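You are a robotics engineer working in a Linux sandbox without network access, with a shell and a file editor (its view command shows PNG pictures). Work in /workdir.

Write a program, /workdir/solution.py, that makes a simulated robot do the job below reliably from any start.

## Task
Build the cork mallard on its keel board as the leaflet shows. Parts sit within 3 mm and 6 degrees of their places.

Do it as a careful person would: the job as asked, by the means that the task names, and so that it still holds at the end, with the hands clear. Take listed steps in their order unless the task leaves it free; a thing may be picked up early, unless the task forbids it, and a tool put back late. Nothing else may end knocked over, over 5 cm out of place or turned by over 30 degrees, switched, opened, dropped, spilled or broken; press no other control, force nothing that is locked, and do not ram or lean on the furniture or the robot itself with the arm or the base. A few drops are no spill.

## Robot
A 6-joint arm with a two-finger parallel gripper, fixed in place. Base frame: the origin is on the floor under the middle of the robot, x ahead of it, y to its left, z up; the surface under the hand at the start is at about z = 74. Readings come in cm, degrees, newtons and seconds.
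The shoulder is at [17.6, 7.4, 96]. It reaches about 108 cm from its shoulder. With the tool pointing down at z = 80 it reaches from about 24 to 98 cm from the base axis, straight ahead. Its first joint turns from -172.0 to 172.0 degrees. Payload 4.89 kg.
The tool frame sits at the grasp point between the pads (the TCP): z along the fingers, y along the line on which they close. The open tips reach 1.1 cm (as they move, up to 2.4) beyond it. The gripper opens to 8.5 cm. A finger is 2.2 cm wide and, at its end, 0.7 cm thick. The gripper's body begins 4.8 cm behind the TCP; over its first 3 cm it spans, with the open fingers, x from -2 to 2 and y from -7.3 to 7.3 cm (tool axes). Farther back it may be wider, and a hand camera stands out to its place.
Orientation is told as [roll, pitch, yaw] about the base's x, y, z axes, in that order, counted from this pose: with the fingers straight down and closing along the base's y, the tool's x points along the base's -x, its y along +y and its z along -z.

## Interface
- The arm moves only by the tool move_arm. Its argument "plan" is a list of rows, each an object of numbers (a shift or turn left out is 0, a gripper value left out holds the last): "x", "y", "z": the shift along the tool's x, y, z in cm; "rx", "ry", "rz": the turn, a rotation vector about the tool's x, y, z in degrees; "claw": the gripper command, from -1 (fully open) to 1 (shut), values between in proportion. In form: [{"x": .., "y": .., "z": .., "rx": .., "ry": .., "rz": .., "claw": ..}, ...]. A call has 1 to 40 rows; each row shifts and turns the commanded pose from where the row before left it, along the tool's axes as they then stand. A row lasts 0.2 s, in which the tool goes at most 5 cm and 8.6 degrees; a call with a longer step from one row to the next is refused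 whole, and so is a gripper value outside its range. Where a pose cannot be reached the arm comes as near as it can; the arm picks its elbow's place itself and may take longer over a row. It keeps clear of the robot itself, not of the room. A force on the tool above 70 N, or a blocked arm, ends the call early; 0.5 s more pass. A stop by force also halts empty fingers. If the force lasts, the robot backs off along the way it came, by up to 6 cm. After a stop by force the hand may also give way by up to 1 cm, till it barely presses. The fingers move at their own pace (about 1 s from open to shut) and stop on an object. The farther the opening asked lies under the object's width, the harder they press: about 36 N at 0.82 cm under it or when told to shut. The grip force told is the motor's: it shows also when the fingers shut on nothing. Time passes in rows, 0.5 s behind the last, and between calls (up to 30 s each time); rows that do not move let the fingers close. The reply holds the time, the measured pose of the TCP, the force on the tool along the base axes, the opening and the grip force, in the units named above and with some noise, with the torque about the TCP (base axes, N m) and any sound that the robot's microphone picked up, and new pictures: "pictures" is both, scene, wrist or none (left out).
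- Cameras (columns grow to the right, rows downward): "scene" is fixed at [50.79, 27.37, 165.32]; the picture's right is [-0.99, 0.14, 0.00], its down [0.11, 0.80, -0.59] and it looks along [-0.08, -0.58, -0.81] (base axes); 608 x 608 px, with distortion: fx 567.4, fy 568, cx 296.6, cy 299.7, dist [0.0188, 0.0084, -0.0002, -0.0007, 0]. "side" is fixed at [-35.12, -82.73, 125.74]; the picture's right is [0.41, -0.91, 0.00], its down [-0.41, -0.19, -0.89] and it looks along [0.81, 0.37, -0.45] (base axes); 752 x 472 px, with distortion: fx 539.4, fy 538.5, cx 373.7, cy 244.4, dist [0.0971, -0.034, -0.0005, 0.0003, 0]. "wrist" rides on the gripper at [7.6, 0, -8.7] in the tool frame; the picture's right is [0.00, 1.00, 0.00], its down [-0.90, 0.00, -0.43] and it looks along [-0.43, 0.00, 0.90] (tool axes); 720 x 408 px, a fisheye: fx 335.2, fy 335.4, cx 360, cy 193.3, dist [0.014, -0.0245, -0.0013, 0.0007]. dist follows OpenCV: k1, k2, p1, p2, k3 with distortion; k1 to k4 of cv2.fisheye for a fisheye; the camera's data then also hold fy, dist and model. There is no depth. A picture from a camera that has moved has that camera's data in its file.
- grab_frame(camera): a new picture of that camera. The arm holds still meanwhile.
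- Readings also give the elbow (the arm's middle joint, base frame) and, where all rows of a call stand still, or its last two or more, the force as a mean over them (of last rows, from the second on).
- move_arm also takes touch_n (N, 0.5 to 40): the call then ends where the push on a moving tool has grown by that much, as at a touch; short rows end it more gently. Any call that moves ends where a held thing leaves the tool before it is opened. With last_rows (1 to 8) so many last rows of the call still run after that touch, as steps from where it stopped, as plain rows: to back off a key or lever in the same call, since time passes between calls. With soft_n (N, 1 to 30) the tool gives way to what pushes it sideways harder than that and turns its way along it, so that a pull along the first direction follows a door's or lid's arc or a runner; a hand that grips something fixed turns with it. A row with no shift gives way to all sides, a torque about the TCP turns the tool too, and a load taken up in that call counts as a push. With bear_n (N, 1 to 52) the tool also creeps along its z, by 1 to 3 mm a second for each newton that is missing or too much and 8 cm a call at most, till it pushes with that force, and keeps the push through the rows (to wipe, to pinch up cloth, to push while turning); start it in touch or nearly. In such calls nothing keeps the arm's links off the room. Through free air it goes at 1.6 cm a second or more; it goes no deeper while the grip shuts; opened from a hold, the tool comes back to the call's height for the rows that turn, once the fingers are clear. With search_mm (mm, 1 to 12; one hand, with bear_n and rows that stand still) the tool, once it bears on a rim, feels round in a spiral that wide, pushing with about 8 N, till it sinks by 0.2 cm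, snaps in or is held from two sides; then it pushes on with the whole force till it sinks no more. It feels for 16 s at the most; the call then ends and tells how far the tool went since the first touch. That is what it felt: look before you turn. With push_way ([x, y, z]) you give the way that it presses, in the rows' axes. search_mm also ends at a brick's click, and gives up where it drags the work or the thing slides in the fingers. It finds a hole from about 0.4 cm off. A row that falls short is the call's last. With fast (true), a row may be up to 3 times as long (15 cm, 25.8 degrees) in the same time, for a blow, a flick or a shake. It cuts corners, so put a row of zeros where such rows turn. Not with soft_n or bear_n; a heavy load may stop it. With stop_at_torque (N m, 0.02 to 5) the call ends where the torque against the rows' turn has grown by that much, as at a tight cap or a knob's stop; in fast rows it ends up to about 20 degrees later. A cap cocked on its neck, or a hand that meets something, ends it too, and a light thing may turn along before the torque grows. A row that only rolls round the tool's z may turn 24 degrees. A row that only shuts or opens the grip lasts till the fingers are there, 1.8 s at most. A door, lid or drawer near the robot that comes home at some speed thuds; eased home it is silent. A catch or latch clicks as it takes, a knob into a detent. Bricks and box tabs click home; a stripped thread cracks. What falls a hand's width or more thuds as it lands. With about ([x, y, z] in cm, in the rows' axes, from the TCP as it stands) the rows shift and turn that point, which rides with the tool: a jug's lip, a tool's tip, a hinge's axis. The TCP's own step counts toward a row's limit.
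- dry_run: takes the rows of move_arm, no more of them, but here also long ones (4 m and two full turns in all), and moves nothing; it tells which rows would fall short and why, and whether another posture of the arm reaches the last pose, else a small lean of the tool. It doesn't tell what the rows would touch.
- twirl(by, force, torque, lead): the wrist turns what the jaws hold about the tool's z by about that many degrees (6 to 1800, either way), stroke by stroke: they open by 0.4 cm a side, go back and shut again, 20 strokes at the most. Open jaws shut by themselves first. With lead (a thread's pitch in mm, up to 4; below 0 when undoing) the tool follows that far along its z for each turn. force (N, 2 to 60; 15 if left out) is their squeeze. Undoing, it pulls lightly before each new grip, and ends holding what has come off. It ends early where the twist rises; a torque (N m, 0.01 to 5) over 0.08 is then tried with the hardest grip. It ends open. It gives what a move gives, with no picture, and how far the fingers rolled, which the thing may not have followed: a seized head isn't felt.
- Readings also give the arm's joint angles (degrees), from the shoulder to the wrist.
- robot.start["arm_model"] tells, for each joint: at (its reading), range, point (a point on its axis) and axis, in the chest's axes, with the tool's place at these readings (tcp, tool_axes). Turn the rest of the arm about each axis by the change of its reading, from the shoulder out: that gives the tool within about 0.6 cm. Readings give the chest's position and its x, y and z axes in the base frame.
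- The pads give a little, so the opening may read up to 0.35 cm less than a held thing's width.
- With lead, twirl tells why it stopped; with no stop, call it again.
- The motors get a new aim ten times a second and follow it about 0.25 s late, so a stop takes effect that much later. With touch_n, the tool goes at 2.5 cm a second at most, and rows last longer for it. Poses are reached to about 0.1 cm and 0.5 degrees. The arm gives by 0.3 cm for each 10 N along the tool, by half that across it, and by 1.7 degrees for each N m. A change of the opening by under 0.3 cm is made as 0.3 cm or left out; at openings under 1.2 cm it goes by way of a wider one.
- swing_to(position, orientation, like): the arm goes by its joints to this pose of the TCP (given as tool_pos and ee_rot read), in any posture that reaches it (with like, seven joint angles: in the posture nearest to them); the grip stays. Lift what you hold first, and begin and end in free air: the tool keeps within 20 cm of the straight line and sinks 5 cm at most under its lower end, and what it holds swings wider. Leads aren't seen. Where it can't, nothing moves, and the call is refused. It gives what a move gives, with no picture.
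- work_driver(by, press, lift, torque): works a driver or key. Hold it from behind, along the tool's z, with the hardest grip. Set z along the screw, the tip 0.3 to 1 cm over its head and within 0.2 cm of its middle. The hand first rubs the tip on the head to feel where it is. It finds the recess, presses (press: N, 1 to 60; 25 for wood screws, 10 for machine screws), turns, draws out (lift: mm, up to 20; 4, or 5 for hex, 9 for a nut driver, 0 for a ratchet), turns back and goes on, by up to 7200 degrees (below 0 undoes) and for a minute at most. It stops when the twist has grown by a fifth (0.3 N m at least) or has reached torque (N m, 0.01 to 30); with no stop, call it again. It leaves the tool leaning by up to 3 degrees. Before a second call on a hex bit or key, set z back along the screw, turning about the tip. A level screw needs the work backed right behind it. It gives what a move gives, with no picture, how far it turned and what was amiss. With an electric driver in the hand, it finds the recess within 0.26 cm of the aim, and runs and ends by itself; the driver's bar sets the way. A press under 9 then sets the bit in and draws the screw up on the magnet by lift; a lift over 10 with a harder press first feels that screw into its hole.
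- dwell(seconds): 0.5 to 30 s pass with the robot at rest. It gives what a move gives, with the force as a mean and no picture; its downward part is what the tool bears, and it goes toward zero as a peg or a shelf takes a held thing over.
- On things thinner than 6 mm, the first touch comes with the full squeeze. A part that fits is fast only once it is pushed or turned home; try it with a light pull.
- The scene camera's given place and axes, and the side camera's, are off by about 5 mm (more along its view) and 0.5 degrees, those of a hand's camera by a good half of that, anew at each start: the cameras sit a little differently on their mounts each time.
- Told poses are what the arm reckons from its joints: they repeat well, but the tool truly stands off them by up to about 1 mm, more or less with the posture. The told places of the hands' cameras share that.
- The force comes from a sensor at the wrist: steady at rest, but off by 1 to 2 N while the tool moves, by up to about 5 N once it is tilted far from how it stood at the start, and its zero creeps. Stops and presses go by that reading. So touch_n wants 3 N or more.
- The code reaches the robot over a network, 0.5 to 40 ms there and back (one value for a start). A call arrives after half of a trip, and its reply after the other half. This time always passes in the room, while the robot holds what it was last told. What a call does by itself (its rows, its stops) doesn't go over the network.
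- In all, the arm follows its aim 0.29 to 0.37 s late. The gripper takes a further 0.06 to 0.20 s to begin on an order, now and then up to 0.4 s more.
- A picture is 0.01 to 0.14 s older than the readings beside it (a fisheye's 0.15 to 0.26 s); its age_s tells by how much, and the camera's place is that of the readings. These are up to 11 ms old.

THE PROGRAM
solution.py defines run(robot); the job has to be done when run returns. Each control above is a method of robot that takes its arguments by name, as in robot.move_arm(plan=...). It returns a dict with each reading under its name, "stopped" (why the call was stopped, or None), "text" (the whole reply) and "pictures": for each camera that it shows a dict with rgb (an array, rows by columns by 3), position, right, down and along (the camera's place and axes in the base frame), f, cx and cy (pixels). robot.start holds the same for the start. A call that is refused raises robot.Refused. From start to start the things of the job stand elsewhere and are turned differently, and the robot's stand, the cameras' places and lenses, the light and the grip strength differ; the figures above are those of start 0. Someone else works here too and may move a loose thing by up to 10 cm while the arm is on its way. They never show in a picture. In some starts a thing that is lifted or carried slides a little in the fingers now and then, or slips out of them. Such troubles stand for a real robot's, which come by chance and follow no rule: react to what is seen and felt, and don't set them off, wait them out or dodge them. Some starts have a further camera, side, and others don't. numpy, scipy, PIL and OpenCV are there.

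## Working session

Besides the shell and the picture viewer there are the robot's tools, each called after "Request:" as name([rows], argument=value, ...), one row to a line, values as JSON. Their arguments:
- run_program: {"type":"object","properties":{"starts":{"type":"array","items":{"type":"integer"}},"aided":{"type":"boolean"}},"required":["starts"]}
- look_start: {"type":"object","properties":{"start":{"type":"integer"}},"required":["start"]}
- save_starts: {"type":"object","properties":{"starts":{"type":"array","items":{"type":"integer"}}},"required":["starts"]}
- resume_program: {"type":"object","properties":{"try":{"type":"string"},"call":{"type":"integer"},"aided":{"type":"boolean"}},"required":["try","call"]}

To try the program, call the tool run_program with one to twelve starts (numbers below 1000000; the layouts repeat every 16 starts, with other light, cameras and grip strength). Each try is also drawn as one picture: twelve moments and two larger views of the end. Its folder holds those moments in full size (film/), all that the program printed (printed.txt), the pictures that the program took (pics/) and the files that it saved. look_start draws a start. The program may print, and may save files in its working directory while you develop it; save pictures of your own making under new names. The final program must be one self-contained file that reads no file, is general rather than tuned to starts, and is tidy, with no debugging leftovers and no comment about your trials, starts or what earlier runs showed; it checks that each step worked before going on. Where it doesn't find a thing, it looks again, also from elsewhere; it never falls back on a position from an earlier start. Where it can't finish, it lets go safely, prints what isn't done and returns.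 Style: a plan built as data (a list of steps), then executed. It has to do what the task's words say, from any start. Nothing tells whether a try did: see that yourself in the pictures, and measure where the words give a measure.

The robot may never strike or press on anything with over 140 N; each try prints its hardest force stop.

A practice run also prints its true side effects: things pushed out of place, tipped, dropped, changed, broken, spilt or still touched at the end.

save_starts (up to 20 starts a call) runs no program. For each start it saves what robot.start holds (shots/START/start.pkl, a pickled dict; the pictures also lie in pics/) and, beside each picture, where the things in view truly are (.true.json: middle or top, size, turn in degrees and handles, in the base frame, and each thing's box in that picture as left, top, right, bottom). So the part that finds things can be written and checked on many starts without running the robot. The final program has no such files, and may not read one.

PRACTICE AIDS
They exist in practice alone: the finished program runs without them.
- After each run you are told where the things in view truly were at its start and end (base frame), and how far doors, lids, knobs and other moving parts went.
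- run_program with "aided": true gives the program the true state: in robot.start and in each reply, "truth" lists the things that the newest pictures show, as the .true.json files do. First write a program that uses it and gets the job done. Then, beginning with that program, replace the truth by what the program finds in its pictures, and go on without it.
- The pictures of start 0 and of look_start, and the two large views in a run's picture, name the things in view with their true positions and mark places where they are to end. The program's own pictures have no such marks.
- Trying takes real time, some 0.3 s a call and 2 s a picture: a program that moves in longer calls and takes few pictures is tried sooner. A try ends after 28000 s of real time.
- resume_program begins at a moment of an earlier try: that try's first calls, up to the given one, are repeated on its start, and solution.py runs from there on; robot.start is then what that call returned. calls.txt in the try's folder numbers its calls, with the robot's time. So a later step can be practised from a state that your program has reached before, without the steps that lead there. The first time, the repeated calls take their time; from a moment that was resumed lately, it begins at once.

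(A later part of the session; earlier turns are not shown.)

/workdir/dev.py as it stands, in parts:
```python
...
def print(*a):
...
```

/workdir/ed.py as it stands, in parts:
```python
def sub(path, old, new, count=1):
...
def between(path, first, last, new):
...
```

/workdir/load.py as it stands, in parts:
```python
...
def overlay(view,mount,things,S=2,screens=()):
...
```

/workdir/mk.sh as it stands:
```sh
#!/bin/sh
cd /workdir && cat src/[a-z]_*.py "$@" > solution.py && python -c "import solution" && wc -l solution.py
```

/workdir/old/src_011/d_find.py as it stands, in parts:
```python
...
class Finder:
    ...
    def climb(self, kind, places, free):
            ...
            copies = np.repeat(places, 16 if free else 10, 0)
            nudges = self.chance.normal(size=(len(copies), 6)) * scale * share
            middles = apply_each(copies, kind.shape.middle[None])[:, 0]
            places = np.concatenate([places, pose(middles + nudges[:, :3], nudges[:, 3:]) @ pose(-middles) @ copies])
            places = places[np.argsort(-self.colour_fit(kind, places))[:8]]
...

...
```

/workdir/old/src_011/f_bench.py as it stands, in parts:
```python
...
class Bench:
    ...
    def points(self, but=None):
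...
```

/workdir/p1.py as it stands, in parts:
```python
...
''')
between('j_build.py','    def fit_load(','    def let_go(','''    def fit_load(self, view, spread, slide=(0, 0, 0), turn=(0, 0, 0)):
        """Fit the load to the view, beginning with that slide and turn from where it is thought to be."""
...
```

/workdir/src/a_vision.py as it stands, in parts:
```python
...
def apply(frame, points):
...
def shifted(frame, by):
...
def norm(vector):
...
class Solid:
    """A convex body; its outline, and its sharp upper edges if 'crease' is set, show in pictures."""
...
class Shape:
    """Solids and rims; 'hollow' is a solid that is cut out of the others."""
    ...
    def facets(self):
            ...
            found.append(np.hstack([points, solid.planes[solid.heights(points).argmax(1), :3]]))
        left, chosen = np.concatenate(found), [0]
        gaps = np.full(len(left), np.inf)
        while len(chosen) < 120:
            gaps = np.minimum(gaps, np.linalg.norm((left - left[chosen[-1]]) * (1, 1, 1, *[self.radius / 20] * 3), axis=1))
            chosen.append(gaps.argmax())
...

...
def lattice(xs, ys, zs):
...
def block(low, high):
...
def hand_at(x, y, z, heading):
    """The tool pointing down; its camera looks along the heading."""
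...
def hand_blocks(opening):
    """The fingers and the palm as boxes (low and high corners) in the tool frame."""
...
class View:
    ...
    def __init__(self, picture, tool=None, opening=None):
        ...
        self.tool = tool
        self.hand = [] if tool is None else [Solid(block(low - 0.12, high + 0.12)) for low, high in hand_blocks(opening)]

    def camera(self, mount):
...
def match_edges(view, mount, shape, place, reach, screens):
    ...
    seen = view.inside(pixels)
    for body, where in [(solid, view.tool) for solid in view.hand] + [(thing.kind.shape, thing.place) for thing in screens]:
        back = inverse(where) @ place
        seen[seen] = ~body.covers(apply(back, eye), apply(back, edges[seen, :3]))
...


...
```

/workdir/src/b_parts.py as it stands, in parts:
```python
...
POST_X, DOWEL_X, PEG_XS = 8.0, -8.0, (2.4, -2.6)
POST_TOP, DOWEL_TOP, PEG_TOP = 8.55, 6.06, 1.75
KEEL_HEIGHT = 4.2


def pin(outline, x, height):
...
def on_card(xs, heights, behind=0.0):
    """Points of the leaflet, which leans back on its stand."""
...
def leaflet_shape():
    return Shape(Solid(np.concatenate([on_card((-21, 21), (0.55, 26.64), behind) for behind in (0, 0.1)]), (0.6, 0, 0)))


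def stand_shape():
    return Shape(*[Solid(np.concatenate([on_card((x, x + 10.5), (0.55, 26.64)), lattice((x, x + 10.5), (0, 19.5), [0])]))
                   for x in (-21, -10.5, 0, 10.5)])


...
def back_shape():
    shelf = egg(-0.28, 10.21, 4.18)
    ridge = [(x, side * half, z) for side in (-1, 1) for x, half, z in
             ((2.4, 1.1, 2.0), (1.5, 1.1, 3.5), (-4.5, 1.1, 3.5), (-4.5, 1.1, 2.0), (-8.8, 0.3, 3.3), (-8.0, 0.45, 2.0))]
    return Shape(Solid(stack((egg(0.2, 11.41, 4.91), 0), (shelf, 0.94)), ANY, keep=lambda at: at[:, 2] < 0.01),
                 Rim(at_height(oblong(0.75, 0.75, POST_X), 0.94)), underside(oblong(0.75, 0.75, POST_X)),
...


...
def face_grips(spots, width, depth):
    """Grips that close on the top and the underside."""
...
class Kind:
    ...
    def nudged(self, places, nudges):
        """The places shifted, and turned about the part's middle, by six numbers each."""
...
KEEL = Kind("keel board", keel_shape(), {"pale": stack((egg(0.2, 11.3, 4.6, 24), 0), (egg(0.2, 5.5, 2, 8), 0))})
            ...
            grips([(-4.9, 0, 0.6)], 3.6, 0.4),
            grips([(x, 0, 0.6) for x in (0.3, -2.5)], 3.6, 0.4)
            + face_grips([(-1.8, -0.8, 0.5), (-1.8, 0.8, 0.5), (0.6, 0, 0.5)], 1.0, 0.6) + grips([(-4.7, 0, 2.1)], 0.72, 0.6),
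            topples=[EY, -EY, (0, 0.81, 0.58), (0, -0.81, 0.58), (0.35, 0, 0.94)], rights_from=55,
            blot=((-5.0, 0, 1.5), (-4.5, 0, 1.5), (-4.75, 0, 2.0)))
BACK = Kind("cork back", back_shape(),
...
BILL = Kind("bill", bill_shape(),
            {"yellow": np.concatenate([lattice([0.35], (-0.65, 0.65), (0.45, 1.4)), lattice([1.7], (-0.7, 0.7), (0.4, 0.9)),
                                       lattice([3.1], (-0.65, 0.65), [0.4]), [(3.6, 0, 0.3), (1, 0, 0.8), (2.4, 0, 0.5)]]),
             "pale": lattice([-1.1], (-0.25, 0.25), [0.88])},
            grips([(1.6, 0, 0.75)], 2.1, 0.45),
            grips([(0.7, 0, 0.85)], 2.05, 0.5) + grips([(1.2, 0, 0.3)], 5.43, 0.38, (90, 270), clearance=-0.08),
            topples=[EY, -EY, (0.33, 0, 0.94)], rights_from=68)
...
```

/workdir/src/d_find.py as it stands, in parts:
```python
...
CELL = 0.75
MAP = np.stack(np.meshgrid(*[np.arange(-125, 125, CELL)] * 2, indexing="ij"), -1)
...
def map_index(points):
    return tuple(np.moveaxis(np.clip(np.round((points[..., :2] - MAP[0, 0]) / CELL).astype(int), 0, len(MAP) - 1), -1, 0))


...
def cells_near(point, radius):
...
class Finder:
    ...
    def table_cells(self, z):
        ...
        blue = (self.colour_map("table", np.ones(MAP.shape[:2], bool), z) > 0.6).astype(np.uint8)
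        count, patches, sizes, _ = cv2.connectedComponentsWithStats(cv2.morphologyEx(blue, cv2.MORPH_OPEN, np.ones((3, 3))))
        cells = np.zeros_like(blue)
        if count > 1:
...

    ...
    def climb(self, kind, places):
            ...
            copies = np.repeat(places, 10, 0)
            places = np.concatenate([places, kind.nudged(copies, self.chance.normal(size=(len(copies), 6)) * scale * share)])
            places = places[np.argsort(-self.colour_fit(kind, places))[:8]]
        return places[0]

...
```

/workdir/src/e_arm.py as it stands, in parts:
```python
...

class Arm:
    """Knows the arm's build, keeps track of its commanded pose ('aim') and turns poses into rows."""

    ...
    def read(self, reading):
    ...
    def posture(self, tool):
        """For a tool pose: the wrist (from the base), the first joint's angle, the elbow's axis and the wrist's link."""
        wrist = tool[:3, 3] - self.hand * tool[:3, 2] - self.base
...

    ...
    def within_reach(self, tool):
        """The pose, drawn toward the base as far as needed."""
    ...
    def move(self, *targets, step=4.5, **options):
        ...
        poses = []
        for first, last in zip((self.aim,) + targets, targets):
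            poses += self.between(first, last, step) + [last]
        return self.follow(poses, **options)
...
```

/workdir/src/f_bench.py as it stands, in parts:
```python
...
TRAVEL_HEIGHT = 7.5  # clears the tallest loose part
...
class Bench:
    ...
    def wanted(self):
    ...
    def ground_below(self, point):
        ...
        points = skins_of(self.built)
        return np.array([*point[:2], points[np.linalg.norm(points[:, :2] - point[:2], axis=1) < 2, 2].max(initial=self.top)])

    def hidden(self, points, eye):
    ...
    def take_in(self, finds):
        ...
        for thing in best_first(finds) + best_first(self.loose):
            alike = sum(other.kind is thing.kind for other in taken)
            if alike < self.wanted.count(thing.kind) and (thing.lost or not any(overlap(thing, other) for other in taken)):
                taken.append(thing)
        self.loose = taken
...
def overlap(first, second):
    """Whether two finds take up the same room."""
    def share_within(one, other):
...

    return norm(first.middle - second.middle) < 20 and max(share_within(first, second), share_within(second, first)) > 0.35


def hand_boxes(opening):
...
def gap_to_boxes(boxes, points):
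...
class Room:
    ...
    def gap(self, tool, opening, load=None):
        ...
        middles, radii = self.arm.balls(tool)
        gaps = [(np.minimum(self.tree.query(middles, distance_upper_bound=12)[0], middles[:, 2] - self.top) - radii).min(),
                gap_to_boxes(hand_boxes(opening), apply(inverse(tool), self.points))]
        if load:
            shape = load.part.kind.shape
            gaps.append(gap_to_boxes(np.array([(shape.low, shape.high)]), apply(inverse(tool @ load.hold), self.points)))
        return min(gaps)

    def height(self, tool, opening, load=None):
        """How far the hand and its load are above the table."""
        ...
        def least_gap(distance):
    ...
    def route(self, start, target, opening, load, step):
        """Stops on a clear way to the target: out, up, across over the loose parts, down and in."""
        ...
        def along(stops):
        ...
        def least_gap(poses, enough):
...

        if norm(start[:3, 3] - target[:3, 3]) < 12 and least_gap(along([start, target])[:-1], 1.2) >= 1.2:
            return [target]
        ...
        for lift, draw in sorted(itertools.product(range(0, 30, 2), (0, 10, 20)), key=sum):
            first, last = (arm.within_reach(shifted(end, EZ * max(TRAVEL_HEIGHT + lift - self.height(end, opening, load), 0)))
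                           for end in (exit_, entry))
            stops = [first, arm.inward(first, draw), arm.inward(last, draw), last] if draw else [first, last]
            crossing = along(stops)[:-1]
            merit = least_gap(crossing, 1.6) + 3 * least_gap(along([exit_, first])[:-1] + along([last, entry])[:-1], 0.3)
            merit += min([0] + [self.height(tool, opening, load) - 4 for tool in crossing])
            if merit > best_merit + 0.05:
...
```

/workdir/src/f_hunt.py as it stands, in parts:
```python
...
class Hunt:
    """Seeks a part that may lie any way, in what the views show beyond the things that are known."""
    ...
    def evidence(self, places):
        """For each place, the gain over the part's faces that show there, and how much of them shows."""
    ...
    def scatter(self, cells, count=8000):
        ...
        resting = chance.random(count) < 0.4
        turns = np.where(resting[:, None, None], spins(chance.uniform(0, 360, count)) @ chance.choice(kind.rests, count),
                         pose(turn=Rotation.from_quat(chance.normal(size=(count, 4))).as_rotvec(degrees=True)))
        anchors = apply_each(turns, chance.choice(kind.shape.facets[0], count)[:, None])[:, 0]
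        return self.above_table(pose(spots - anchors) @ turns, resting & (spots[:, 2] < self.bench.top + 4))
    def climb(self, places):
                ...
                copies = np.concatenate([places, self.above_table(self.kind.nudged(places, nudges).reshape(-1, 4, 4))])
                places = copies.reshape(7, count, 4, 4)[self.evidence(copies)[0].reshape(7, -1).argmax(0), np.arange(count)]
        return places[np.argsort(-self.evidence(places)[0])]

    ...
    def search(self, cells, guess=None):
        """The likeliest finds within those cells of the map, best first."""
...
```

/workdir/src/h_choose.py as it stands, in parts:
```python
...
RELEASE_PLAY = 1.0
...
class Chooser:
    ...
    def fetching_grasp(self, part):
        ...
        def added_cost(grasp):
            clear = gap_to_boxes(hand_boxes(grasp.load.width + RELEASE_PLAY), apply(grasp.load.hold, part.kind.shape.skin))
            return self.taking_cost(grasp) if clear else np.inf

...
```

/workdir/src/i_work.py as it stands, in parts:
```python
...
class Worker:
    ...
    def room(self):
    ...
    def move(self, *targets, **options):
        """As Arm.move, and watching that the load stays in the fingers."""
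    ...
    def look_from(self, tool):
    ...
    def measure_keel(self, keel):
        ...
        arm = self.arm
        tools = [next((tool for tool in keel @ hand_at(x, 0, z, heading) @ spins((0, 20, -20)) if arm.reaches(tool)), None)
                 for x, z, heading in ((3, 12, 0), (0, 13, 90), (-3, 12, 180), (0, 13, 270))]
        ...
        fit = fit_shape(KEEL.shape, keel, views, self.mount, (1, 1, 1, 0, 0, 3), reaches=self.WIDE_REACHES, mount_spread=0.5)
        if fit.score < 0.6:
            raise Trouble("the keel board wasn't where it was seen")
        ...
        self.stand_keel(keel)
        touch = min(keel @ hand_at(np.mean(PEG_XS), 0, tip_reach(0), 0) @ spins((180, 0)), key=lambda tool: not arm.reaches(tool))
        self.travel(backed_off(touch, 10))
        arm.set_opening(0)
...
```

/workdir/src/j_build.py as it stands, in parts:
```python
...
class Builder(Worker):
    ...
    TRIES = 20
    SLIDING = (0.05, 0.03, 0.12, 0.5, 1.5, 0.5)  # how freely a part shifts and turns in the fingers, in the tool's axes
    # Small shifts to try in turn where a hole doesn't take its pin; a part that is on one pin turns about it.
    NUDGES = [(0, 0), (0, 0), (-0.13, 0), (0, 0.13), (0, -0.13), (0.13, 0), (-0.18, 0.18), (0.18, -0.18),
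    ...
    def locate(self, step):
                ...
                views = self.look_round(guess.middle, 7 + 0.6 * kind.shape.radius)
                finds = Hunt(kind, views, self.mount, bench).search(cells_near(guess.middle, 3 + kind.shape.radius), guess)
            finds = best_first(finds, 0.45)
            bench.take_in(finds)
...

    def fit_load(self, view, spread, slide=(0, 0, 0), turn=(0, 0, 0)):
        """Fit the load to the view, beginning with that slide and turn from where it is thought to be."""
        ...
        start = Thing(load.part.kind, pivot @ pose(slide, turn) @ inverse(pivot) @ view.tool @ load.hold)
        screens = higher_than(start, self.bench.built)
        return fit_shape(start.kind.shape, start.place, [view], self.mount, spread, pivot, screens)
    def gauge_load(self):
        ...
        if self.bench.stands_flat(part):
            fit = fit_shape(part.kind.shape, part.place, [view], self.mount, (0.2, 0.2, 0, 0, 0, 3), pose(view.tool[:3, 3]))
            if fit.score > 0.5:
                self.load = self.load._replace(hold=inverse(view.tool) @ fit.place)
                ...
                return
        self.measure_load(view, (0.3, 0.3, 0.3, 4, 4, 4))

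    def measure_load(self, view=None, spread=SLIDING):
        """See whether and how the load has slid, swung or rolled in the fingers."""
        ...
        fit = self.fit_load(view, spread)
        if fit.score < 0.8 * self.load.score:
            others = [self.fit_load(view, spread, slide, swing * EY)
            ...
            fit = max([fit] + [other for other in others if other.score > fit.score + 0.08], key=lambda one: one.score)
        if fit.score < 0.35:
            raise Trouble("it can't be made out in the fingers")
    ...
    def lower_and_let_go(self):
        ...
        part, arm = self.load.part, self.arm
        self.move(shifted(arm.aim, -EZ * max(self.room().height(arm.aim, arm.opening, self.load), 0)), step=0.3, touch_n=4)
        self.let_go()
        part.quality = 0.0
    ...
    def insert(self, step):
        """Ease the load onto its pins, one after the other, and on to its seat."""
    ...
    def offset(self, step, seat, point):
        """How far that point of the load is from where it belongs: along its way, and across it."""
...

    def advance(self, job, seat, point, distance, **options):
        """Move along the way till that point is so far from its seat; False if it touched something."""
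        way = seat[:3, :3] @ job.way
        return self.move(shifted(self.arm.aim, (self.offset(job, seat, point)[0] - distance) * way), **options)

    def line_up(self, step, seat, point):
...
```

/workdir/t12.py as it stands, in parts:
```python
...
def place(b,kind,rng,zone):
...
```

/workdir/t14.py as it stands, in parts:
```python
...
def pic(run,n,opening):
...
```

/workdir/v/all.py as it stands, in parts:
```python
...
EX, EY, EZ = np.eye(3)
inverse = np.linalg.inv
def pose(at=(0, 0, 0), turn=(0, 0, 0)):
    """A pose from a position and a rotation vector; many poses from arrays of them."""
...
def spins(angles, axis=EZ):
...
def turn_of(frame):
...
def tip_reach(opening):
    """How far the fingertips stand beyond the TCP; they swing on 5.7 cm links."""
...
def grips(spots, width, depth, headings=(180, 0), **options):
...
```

```bash
cd /workdir && cat > t15.py <<'EOF'
from t14 import *
ims=[]
for run,mount,cases in (('018_start44',(0,.08,-.04,.27,.14,.03),[(153,2.51),(156,2.11),(178,2.51),(186,2.15)]),('018_start47',(-.03,.19,.37,.22,.01,.03),[(166,2.52),(169,2.13)])):
  mount=np.array(mount)
  for n,w in cases:
    v=pic(run,n,w)
    g=NOTCHED_RING.grips[0]
    hold=inverse(g.frame@pose((0,0,g.depth-tip_reach(g.width))))
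    piv=v.tool@pose((0,0,tip_reach(2.5)-.7))
    rng=np.random.default_rng(0); R=[]
    for k in range(120):
        d=rng.normal(size=6)*(.3,.3,.5,6,3,4)*(k>0)
        f=fit_shape(NOTCHED_RING.shape,piv@pose(d[:3],d[3:])@inverse(piv)@v.tool@hold,[v],mount,(.5,.5,.5,5,5,5),piv,reaches=(12,8,5,3,2,2))
        R.append(f)
    R.sort(key=lambda f:-f.score)
    for f in R[:2]:
        c=inverse(piv)@f.place@inverse(v.tool@hold)@piv
        print(run,n,round(f.score,2),c[:3,3],turn_of(c), sum(r.score>f.score-.05 for r in R))
    if w<2.3: ims.append(overlay(v,mount,[Thing(NOTCHED_RING,R[0].place)],1.5)[:,330:900])
cv2.imwrite('v/m.png',np.hstack(ims))
EOF
python t15.py
```

```text
018_start44 153 0.94 [-0.18 -0.01 -0.11] [ 0.14 -0.21  0.22] 40
018_start44 153 0.94 [-0.18 -0.01 -0.11] [ 0.15 -0.21  0.22] 40
018_start44 156 0.83 [-0.2  -0.13  0.92] [-14.53  -0.33   0.17] 25
018_start44 156 0.83 [-0.2  -0.13  0.93] [-14.56  -0.33   0.17] 25
018_start44 178 0.94 [-0.14 -0.02 -0.03] [ 0.22 -0.33  0.34] 45
018_start44 178 0.94 [-0.14 -0.02 -0.03] [ 0.23 -0.35  0.35] 45
018_start44 186 0.85 [-0.16 -0.13  0.85] [-13.31  -0.18   0.15] 33
018_start44 186 0.85 [-0.16 -0.13  0.86] [-13.38  -0.19   0.17] 33
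018_start47 166 0.94 [-0.07 -0.02 -0.  ] [ 0.14 -0.03 -0.23] 38
018_start47 166 0.94 [-0.07 -0.02 -0.  ] [ 0.14 -0.03 -0.23] 38
018_start47 169 0.86 [-0.08 -0.13  0.92] [-13.15  -0.09  -0.18] 28
018_start47 169 0.86 [-0.08 -0.13  0.91] [-13.13  -0.1   -0.18] 28
```

View /workdir/v/m.png

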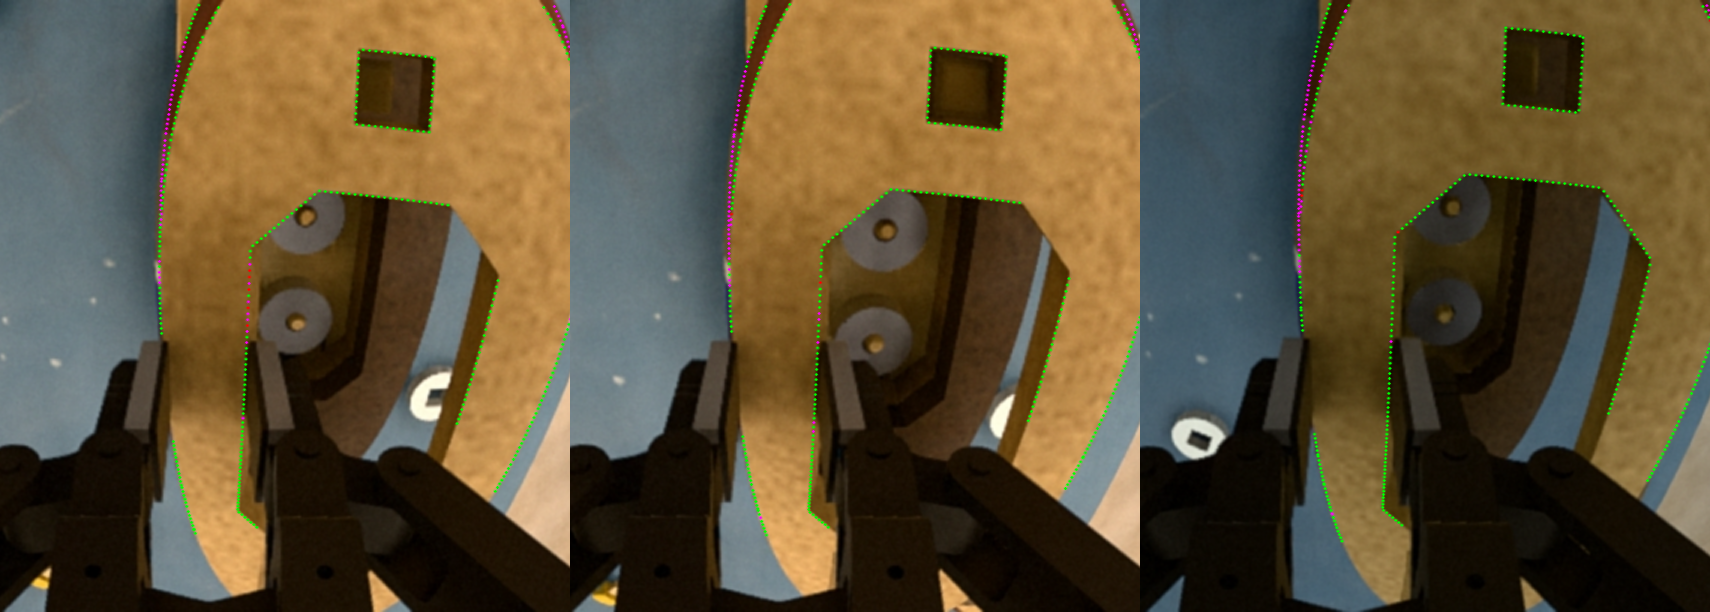

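```bash
cd /workdir && cp -r src old/src_018 && cat > /tmp/e.py <<'EOF'
import sys; sys.path.insert(0,'/workdir')
from ed import *
sub('j_build.py','''    SLIDING = (0.05, 0.03, 0.12, 0.5, 1.5, 0.5)  # how freely a part shifts and turns in the fingers, in the tool's axes
''','''    # How freely a part shifts and turns in the fingers, in the tool's axes: when it lies flat on the pads, and when not.
    SLIDING = (0.05, 0.03, 0.12, 0.5, 1.5, 0.5)
    TUMBLING = (0.3, 0.3, 0.3, 4, 4, 4)
    # Where to seek a load whose fit has fallen under a share of what it was: the share, the freedom, and the poses.
    SLIPS = [(0.8, SLIDING, [pose(0.4 * slide, swing * EY) for slide in (0 * EX, EZ, EX, -EX)
                             for swing in (0, -5, 5, -11, 11)]),
             (0.8, (*SLIDING[:5], 6), spins(range(-45, 45, 15))),
             (0.55, TUMBLING, [pose(slide * EZ, tilt * EX) for slide in (0.4, 0.9) for tilt in (-14, -7, 7, 14)])]
''')
between('j_build.py','    def fit_load(self','        screens = higher_than(start','''    def fit_load(self, view, spread, slip=np.eye(4)):
        """Fit the load to the view, beginning at that slip from where it is thought to be."""
        load = self.load
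        pivot = view.tool @ pose((0, 0, tip_reach(load.width) - load.depth))
        start = Thing(load.part.kind, pivot @ slip @ inverse(pivot) @ view.tool @ load.hold)
''')
EOF
cat ed.py; python -m pyflakes --version; python -m flake8 --version; python -m pylint --version; python -m pycodestyle --version; awk 'length>120 {print FILENAME": "FNR": "length}' src/*.py
```

```text
def sub(path, old, new, count=1):
    path='/workdir/src/'+path
    s=open(path).read()
    assert old in s,(path,old)
    open(path,'w').write(s.replace(old,new,count))
def between(path, first, last, new):
    path='/workdir/src/'+path
    s=open(path).read()
    a=s.index(first); b=s.index(last,a) if last else len(s)
    open(path,'w').write(s[:a]+new+s[b:])
src/a_vision.py: 189: 123
src/a_vision.py: 349: 121
src/a_vision.py: 444: 124
src/b_parts.py: 39: 121
src/b_parts.py: 63: 121
src/b_parts.py: 196: 126
src/b_parts.py: 219: 124
src/b_parts.py: 220: 123
src/d_find.py: 14: 122
src/d_find.py: 67: 124
src/d_find.py: 107: 125
src/e_arm.py: 36: 121
src/f_bench.py: 73: 125
src/f_bench.py: 85: 123
src/f_bench.py: 116: 123
src/f_bench.py: 150: 123
src/f_bench.py: 154: 121
src/f_bench.py: 189: 126
src/f_bench.py: 193: 121
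src/f_hunt.py: 56: 121
src/f_hunt.py: 69: 124
src/h_choose.py: 147: 123
src/i_work.py: 135: 123
src/i_work.py: 138: 125
src/i_work.py: 143: 130
src/j_build.py: 124: 123
src/j_build.py: 194: 124
src/j_build.py: 242: 123
python3.13: No module named pyflakes
python3.13: No module named flake8
python3.13: No module named pylint
python3.13: No module named pycodestyle
```

```bash
cd /workdir && cat >> /tmp/e.py <<'EOF'
sub('j_build.py','self.measure_load(view, (0.3, 0.3, 0.3, 4, 4, 4))','self.measure_load(view, self.TUMBLING)')
between('j_build.py','        if fit.score < 0.8 * self.load.score:','        if fit.score < 0.35:','''        for share, freedom, slips in self.SLIPS:
            if fit.score < share * self.load.score:
                other = max((self.fit_load(view, np.maximum(spread, freedom), slip) for slip in slips),
                            key=lambda one: one.score)
                fit = other if other.score > fit.score + 0.08 else fit
''')
sub('j_build.py','''    # How freely a part shifts and turns in the fingers, in the tool's axes: when it lies flat on the pads, and when not.
''','''    # How freely a part shifts and turns in the fingers, in the tool's axes: lying flat on the pads, and not so.
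''')
# ---- long lines
sub('a_vision.py','''        left, chosen = np.concatenate(found), [0]
        gaps = np.full(len(left), np.inf)
''','''        left, chosen = np.concatenate(found), [0]
        gaps, scale = np.full(len(left), np.inf), np.repeat((1, self.radius / 20), 3)
''')
sub('a_vision.py','(left - left[chosen[-1]]) * (1, 1, 1, *[self.radius / 20] * 3), axis=1)','(left - left[chosen[-1]]) * scale, axis=1)')
sub('a_vision.py','''        self.hand = [] if tool is None else [Solid(block(low - 0.12, high + 0.12)) for low, high in hand_blocks(opening)]
''','''        blocks = [] if tool is None else hand_blocks(opening)
        self.hand = [Solid(block(low - 0.12, high + 0.12)) for low, high in blocks]
''')
sub('a_vision.py','''    for body, where in [(solid, view.tool) for solid in view.hand] + [(thing.kind.shape, thing.place) for thing in screens]:
''','''    bodies = [(solid, view.tool) for solid in view.hand] + [(thing.kind.shape, thing.place) for thing in screens]
    for body, where in bodies:
''')
sub('b_parts.py','''    return Shape(Solid(np.concatenate([on_card((-21, 21), (0.55, 26.64), behind) for behind in (0, 0.1)]), (0.6, 0, 0)))
''','''    card = np.concatenate([on_card((-21, 21), LEAFLET_SPAN, behind) for behind in (0, 0.1)])
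    return Shape(Solid(card, (0.6, 0, 0)))
''')
sub('b_parts.py','''    return Shape(*[Solid(np.concatenate([on_card((x, x + 10.5), (0.55, 26.64)), lattice((x, x + 10.5), (0, 19.5), [0])]))
                   for x in (-21, -10.5, 0, 10.5)])
''','''    return Shape(*[Solid(np.concatenate([on_card(xs, LEAFLET_SPAN), lattice(xs, (0, 19.5), [0])]))
                   for xs in itertools.pairwise(np.linspace(-21, 21, 5))])
''')
sub('b_parts.py','''KEEL_HEIGHT = 4.2
''','''KEEL_HEIGHT = 4.2
LEAFLET_SPAN = (0.55, 26.64)  # the heights of its lower and upper edge
''')
sub('b_parts.py','''    ridge = [(x, side * half, z) for side in (-1, 1) for x, half, z in
             ((2.4, 1.1, 2.0), (1.5, 1.1, 3.5), (-4.5, 1.1, 3.5), (-4.5, 1.1, 2.0), (-8.8, 0.3, 3.3), (-8.0, 0.45, 2.0))]
''','''    side_view = ((2.4, 1.1, 2.0), (1.5, 1.1, 3.5), (-4.5, 1.1, 3.5), (-4.5, 1.1, 2.0), (-8.8, 0.3, 3.3), (-8, 0.45, 2))
    ridge = [(x, side * half, z) for side in (-1, 1) for x, half, z in side_view]
''')
sub('b_parts.py','''            grips([(x, 0, 0.6) for x in (0.3, -2.5)], 3.6, 0.4)
            + face_grips([(-1.8, -0.8, 0.5), (-1.8, 0.8, 0.5), (0.6, 0, 0.5)], 1.0, 0.6) + grips([(-4.7, 0, 2.1)], 0.72, 0.6),
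''','''            grips([(x, 0, 0.6) for x in (0.3, -2.5)], 3.6, 0.4)
            + face_grips([(-1.8, -0.8, 0.5), (-1.8, 0.8, 0.5), (0.6, 0, 0.5)], 1.0, 0.6)
            + grips([(-4.7, 0, 2.1)], 0.72, 0.6),
''')
sub('b_parts.py','''            {"yellow": np.concatenate([lattice([0.35], (-0.65, 0.65), (0.45, 1.4)), lattice([1.7], (-0.7, 0.7), (0.4, 0.9)),
                                       lattice([3.1], (-0.65, 0.65), [0.4]), [(3.6, 0, 0.3), (1, 0, 0.8), (2.4, 0, 0.5)]]),
''','''            {"yellow": np.concatenate([lattice([0.35], (-0.65, 0.65), (0.45, 1.4)),
                                       lattice([1.7], (-0.7, 0.7), (0.4, 0.9)),
                                       lattice([3.1], (-0.65, 0.65), [0.4]),
                                       [(3.6, 0, 0.3), (1, 0, 0.8), (2.4, 0, 0.5)]]),
''')
sub('d_find.py','''    return tuple(np.moveaxis(np.clip(np.round((points[..., :2] - MAP[0, 0]) / CELL).astype(int), 0, len(MAP) - 1), -1, 0))
''','''    index = np.round((points[..., :2] - MAP[0, 0]) / CELL).astype(int)
    return tuple(np.moveaxis(np.clip(index, 0, len(MAP) - 1), -1, 0))
''')
sub('d_find.py','''        count, patches, sizes, _ = cv2.connectedComponentsWithStats(cv2.morphologyEx(blue, cv2.MORPH_OPEN, np.ones((3, 3))))
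''','''        blue = cv2.morphologyEx(blue, cv2.MORPH_OPEN, np.ones((3, 3)))
        count, patches, sizes, _ = cv2.connectedComponentsWithStats(blue)
''')
sub('d_find.py','''            places = np.concatenate([places, kind.nudged(copies, self.chance.normal(size=(len(copies), 6)) * scale * share)])
''','''            nudges = self.chance.normal(size=(len(copies), 6)) * scale * share
            places = np.concatenate([places, kind.nudged(copies, nudges)])
''')
sub('e_arm.py','''"""For a tool pose: the wrist (from the base), the first joint's angle, the elbow's axis and the wrist's link."""''','''"""For a tool pose: the wrist from the base, the first joint's angle, the elbow's axis, the wrist's link."""''')
sub('f_bench.py','''        return np.array([*point[:2], points[np.linalg.norm(points[:, :2] - point[:2], axis=1) < 2, 2].max(initial=self.top)])
''','''        below = np.linalg.norm(points[:, :2] - point[:2], axis=1) < 2
        return np.array([*point[:2], points[below, 2].max(initial=self.top)])
''')
sub('f_bench.py','''            alike = sum(other.kind is thing.kind for other in taken)
            if alike < self.wanted.count(thing.kind) and (thing.lost or not any(overlap(thing, other) for other in taken)):
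''','''            needed = sum(other.kind is thing.kind for other in taken) < self.wanted.count(thing.kind)
            if needed and (thing.lost or not any(overlap(thing, other) for other in taken)):
''')
sub('f_bench.py','''    return norm(first.middle - second.middle) < 20 and max(share_within(first, second), share_within(second, first)) > 0.35
''','''    near = norm(first.middle - second.middle) < 20
    return near and max(share_within(first, second), share_within(second, first)) > 0.35
''')
sub('f_bench.py','''        gaps = [(np.minimum(self.tree.query(middles, distance_upper_bound=12)[0], middles[:, 2] - self.top) - radii).min(),
                gap_to_boxes(hand_boxes(opening), apply(inverse(tool), self.points))]
        if load:
            shape = load.part.kind.shape
            gaps.append(gap_to_boxes(np.array([(shape.low, shape.high)]), apply(inverse(tool @ load.hold), self.points)))
''','''        nearest = np.minimum(self.tree.query(middles, distance_upper_bound=12)[0], middles[:, 2] - self.top)
        gaps = [(nearest - radii).min(), gap_to_boxes(hand_boxes(opening), apply(inverse(tool), self.points))]
        if load:
            box = np.array([(load.part.kind.shape.low, load.part.kind.shape.high)])
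            gaps.append(gap_to_boxes(box, apply(inverse(tool @ load.hold), self.points)))
''')
sub('f_bench.py','''        if norm(start[:3, 3] - target[:3, 3]) < 12''','''        def raised(tool, height):
            return arm.within_reach(shifted(tool, EZ * max(height - self.height(tool, opening, load), 0)))

        if norm(start[:3, 3] - target[:3, 3]) < 12''')
sub('f_bench.py','''            first, last = (arm.within_reach(shifted(end, EZ * max(TRAVEL_HEIGHT + lift - self.height(end, opening, load), 0)))
                           for end in (exit_, entry))
''','''            first, last = raised(exit_, TRAVEL_HEIGHT + lift), raised(entry, TRAVEL_HEIGHT + lift)
''')
sub('f_bench.py','''            crossing = along(stops)[:-1]
            merit = least_gap(crossing, 1.6) + 3 * least_gap(along([exit_, first])[:-1] + along([last, entry])[:-1], 0.3)
''','''            crossing, ends = along(stops)[:-1], along([exit_, first])[:-1] + along([last, entry])[:-1]
            merit = least_gap(crossing, 1.6) + 3 * least_gap(ends, 0.3)
''')
sub('f_hunt.py','''        turns = np.where(resting[:, None, None], spins(chance.uniform(0, 360, count)) @ chance.choice(kind.rests, count),
                         pose(turn=Rotation.from_quat(chance.normal(size=(count, 4))).as_rotvec(degrees=True)))
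''','''        at_rest = spins(chance.uniform(0, 360, count)) @ chance.choice(kind.rests, count)
        any_way = pose(turn=Rotation.from_quat(chance.normal(size=(count, 4))).as_rotvec(degrees=True))
        turns = np.where(resting[:, None, None], at_rest, any_way)
''')
sub('f_hunt.py','''                places = copies.reshape(7, count, 4, 4)[self.evidence(copies)[0].reshape(7, -1).argmax(0), np.arange(count)]
''','''                best = self.evidence(copies)[0].reshape(7, count).argmax(0)
                places = copies.reshape(7, count, 4, 4)[best, np.arange(count)]
''')
sub('h_choose.py','''            clear = gap_to_boxes(hand_boxes(grasp.load.width + RELEASE_PLAY), apply(grasp.load.hold, part.kind.shape.skin))
''','''            hand = hand_boxes(grasp.load.width + RELEASE_PLAY)
            clear = gap_to_boxes(hand, apply(grasp.load.hold, part.kind.shape.skin))
''')
between('i_work.py','        tools = [next((tool for tool in keel @','        if fit.score < 0.6:','''        choices = [keel @ hand_at(x, 0, z, heading) @ spins((0, 20, -20))
                   for x, z, heading in ((3, 12, 0), (0, 13, 90), (-3, 12, 180), (0, 13, 270))]
        tools = [tool for choice in choices for tool in itertools.islice(filter(arm.reaches, choice), 1)]
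        views = [self.look_from(tool) for tool in sorted(tools, key=arm.roll)]
        fit = fit_shape(KEEL.shape, keel, views, self.mount, (1, 1, 1, 0, 0, 3),
                        reaches=self.WIDE_REACHES, mount_spread=0.5)
''')
sub('i_work.py','''        touch = min(keel @ hand_at(np.mean(PEG_XS), 0, tip_reach(0), 0) @ spins((180, 0)), key=lambda tool: not arm.reaches(tool))
''','''        touch = max(keel @ hand_at(np.mean(PEG_XS), 0, tip_reach(0), 0) @ spins((180, 0)), key=arm.reaches)
''')
sub('j_build.py','''                finds = Hunt(kind, views, self.mount, bench).search(cells_near(guess.middle, 3 + kind.shape.radius), guess)
''','''                cells = cells_near(guess.middle, 3 + kind.shape.radius)
                finds = Hunt(kind, views, self.mount, bench).search(cells, guess)
''')
sub('j_build.py','''            fit = fit_shape(part.kind.shape, part.place, [view], self.mount, (0.2, 0.2, 0, 0, 0, 3), pose(view.tool[:3, 3]))
''','''            pivot = pose(view.tool[:3, 3])
            fit = fit_shape(part.kind.shape, part.place, [view], self.mount, (0.2, 0.2, 0, 0, 0, 3), pivot)
''')
sub('j_build.py','''        self.move(shifted(arm.aim, -EZ * max(self.room().height(arm.aim, arm.opening, self.load), 0)), step=0.3, touch_n=4)
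''','''        height = max(self.room().height(arm.aim, arm.opening, self.load), 0)
        self.move(shifted(arm.aim, -height * EZ), step=0.3, touch_n=4)
''')
sub('j_build.py','''    def advance(self, job, seat, point, distance, **options):
        """Move along the way till that point is so far from its seat; False if it touched something."""
        way = seat[:3, :3] @ job.way
        return self.move(shifted(self.arm.aim, (self.offset(job, seat, point)[0] - distance) * way), **options)
''','''    def advance(self, step, seat, point, distance, **options):
        """Move along the way till that point is so far from its seat; False if it touched something."""
        way = seat[:3, :3] @ step.way
        return self.move(shifted(self.arm.aim, (self.offset(step, seat, point)[0] - distance) * way), **options)
''')
EOF
python /tmp/e.py && python - <<'EOF'
import re,glob
# the length of a row is called 'stride' throughout, so that 'step' only means a step of the plan
for f in ('e_arm.py','f_bench.py','i_work.py','j_build.py'):
    p='/workdir/src/'+f; s=open(p).read()
    s=re.sub(r'\bstep=(?=[0-9s])','stride=',s)
    open(p,'w').write(s)
EOF
grep -n "\bstep\b\|\bsteps\b" src/e_arm.py src/i_work.py; grep -n "\bstep\b" src/f_bench.py; awk 'length>120 {print FILENAME": "FNR": "length}' src/*.py; cat drop.py | head -60
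```

```text
src/e_arm.py:86:    def between(self, first, last, step):
src/e_arm.py:90:        count = int(np.ceil(max(norm(change[:3]) / step, (abs(change[3]) + norm(change[4:])) / 8.2, 1e-3)))
src/e_arm.py:98:            steps = [inverse(before) @ after for before, after in zip(path, path[1:])]
src/e_arm.py:100:                             np.round([*step[:3, 3], *turn_of(step), self.claw], 5).tolist())) for step in steps]
src/e_arm.py:116:            poses += self.between(first, last, step) + [last]
src/i_work.py:41:        step = 3.0 if self.load else 4.5
src/i_work.py:42:        if not self.move(*self.room().route(self.arm.aim, target, self.arm.opening, self.load, step), stride=step):
39:        return [step.kind for step in self.steps_left]
44:    def seats(self, step):
45:        """The poses in which the step's part is in its place."""
46:        bases = [thing.place for thing in self.built if thing.kind is step.onto] or self.seats(self.step_for(step.onto))
47:        return bases[0] @ pose(step.seat) @ spins(step.kind.turns)
53:        later.built = self.built + [Thing(step.kind, self.seats(step)[0]) for step in earlier_steps]
176:    def route(self, start, target, opening, load, step):
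181:            return [tool for first, last in zip(stops, stops[1:]) for tool in arm.between(first, last, step)]


# ======== practice only: let parts go on the way, to rehearse the recoveries
import inspect as _inspect
_travel = Worker.travel
_dropped = {}
def travel(self, target):
    if self.load and _inspect.stack()[1].function == 'insert':
        key = len(self.bench.built)
        rng = _state.setdefault('rng', np.random.default_rng(int(abs(self.robot.start['tool_pos'][0] * 100) + self.robot.start['pictures']['scene']['rgb'].sum() % 1000)))
        if _dropped.get(key, 0) < DROPS.get(self.load.part.kind.name, 0):
            _dropped[key] = _dropped.get(key, 0) + 1
            arm = self.arm
            stops = [arm.aim] + self.room().route(arm.aim, target, arm.opening, self.load, 3.0)
            poses = [t for a, b in zip(stops, stops[1:]) for t in arm.between(a, b, 3.0) + [b]]
            cut = int(rng.integers(int(len(poses) * EARLIEST), len(poses)))
            rows = (poses + [poses[-1]] * 3)[:cut + 2]
            if len(rows) > 40:
                arm.follow(rows[:-40]); rows = rows[-40:]; self.watch_load()
            path = [arm.aim] + rows
            steps = [inverse(a) @ b for a, b in zip(path, path[1:])]
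            wide = float(np.clip(1 - 2 * (self.load.width + 1.0) / FULL_OPENING, -1, 1))
            plan = [dict(zip(("x", "y", "z", "rx", "ry", "rz", "claw"), np.round([*s[:3, 3], *turn_of(s), wide if i >= len(steps) - 2 else 1], 5).tolist())) for i, s in enumerate(steps)]
            arm.read(self.robot.move_arm(plan=plan)); arm.aim = arm.tool; arm.claw = wide
            held = Thing(self.load.part.kind, path[-3] @ self.load.hold)
            print(f'DROP {held.kind.name} row {cut}/{len(poses)} at {held.middle} keel-frame {apply(inverse(self.bench.built[1].place), held.middle)}')
            arm.rest(); arm.set_opening(0)
            self.watch_load()
    return _travel(self, target)
Worker.travel = travel
DROPS = {k.kind.name: 1 for k in PLAN}
EARLIEST = 0.5
Builder.TRIES = 10
```

```bash
cd /workdir && cat > /tmp/e.py <<'EOF'
import sys; sys.path.insert(0,'/workdir')
from ed import *
sub('e_arm.py','def between(self, first, last, step):','def between(self, first, last, stride):')
sub('e_arm.py','norm(change[:3]) / step,','norm(change[:3]) / stride,')
sub('e_arm.py','''            steps = [inverse(before) @ after for before, after in zip(path, path[1:])]
            rows = [dict(zip(("x", "y", "z", "rx", "ry", "rz", "claw"),
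                             np.round([*step[:3, 3], *turn_of(step), self.claw], 5).tolist())) for step in steps]
''','''            rows = [row_for(inverse(before) @ after, self.claw) for before, after in itertools.pairwise(path)]
''')
sub('e_arm.py','''class Arm:
''','''def row_for(change, claw):
    numbers = np.round([*change[:3, 3], *turn_of(change), claw], 5).tolist()
    return dict(zip(("x", "y", "z", "rx", "ry", "rz", "claw"), numbers))


class Arm:
''')
sub('e_arm.py','''        for first, last in zip((self.aim,) + targets, targets):
            poses += self.between(first, last, step) + [last]''','''        for first, last in itertools.pairwise((self.aim, *targets)):
            poses += self.between(first, last, stride) + [last]''')
sub('i_work.py','''        step = 3.0 if self.load else 4.5
        if not self.move(*self.room().route(self.arm.aim, target, self.arm.opening, self.load, step), stride=step):
''','''        stride = 3.0 if self.load else 4.5
        stops = self.room().route(self.arm.aim, target, self.arm.opening, self.load, stride)
        if not self.move(*stops, stride=stride):
''')
sub('f_bench.py','def route(self, start, target, opening, load, step):','def route(self, start, target, opening, load, stride):')
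sub('f_bench.py','for first, last in zip(stops, stops[1:]) for tool in arm.between(first, last, step)]','for first, last in itertools.pairwise(stops) for tool in arm.between(first, last, stride)]')
EOF
python /tmp/e.py && ./mk.sh && grep -n "stride" solution.py | cut -c1-150 && cat > unused.py <<'EOF'
import ast,re,collections,builtins,symtable
s=open('/workdir/solution.py').read(); t=ast.parse(s)
names=collections.Counter()
for n in ast.walk(t):
    if isinstance(n,ast.Name) and isinstance(n.ctx,ast.Load): names[n.id]+=1
    if isinstance(n,ast.Attribute) and isinstance(n.ctx,ast.Load): names[n.attr]+=1
for n in ast.walk(t):
    if isinstance(n,(ast.FunctionDef,ast.ClassDef)) and not names[n.name] and not n.name.startswith('__'): print('unused def',n.name)
    if isinstance(n,ast.Name) and isinstance(n.ctx,ast.Store) and not names[n.id] and n.id!='_': print('unused name',n.id,n.lineno)
    if isinstance(n,ast.Attribute) and isinstance(n.ctx,ast.Store) and not names[n.attr]: print('unused attr',n.attr,n.lineno)
    if isinstance(n,(ast.Import,ast.ImportFrom)):
        for a in n.names:
            if not names[a.asname or a.name]: print('unused import',a.name)
    if isinstance(n,ast.FunctionDef):
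        loads={m.id for m in ast.walk(n) if isinstance(m,ast.Name) and isinstance(m.ctx,ast.Load)}
        for a in n.args.args+n.args.kwonlyargs:
            if a.arg not in loads: print('unused arg',n.name,a.arg)
        for m in ast.walk(n):
            if isinstance(m,ast.Name) and isinstance(m.ctx,ast.Store) and m.id not in loads and m.id!='_': print('unused local',n.name,m.id)
top=symtable.symtable(s,'s','exec'); G={x.get_name() for x in top.get_symbols() if x.is_assigned() or x.is_imported() or x.is_namespace()}|set(dir(builtins))
def walk(tb):
    for x in tb.get_symbols():
        if x.is_global() and x.is_referenced() and x.get_name() not in G: print('undefined',tb.get_name(),x.get_name())
    for c in tb.get_children(): walk(c)
walk(top)
print('long',[i+1 for i,l in enumerate(s.split('\n')) if len(l)>120])
EOF
python unused.py
```

```text
2103 solution.py
869:        stride = 1 + size // 9
870:        shares, spots = (shares * cells)[::stride, ::stride].ravel(), MAP[::stride, ::stride].reshape(-1, 2)
1000:    def between(self, first, last, stride):
1004:        count = int(np.ceil(max(norm(change[:3]) / stride, (abs(change[3]) + norm(change[4:])) / 8.2, 1e-3)))
1024:    def move(self, *targets, stride=4.5, **options):
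1028:            poses += self.between(first, last, stride) + [last]
1226:    def route(self, start, target, opening, load, stride):
1231:            return [tool for first, last in itertools.pairwise(stops) for tool in arm.between(first, last, stride)]
1615:        stride = 3.0 if self.load else 4.5
1616:        stops = self.room().route(self.arm.aim, target, self.arm.opening, self.load, stride)
1617:        if not self.move(*stops, stride=stride):
1623:        self.move(self.arm.within_reach(backed_off(self.arm.aim, distance)), stride=2.0)
1723:        self.move(backed_off(touch, 2.5), stride=2.0)
1724:        touched = not self.move(backed_off(touch, -1.5), stride=0.2, touch_n=4)
1926:        arrived = self.move(grasp.tool, stride=0.5, touch_n=6)
1996:        self.move(shifted(landing.tool, EZ), stride=1.0, touch_n=6)
1997:        self.move(landing.tool, stride=0.25, touch_n=4)
2006:        self.move(shifted(arm.aim, -height * EZ), stride=0.3, touch_n=4)
2034:                self.advance(step, seat, first.at, first.mouth + HOVER, stride=0.5)
2064:            self.move(wanted @ inverse(self.held) @ self.arm.aim, stride=0.3, touch_n=6)
2074:            self.advance(step, tried, hole.at, hole.mouth + 0.5, stride=0.3, touch_n=6)
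2076:            self.advance(step, tried, hole.at, hole.mouth - 0.55, stride=0.15, touch_n=5)
2086:            self.advance(step, seat, point, 0.35, stride=0.3, touch_n=6)
2087:            if self.advance(step, seat, point, -0.5, stride=0.1, touch_n=4):
2093:            self.advance(step, seat, point, left + 0.2, stride=0.3)
unused arg seek_at_seat self
unused attr force 947
long []
```

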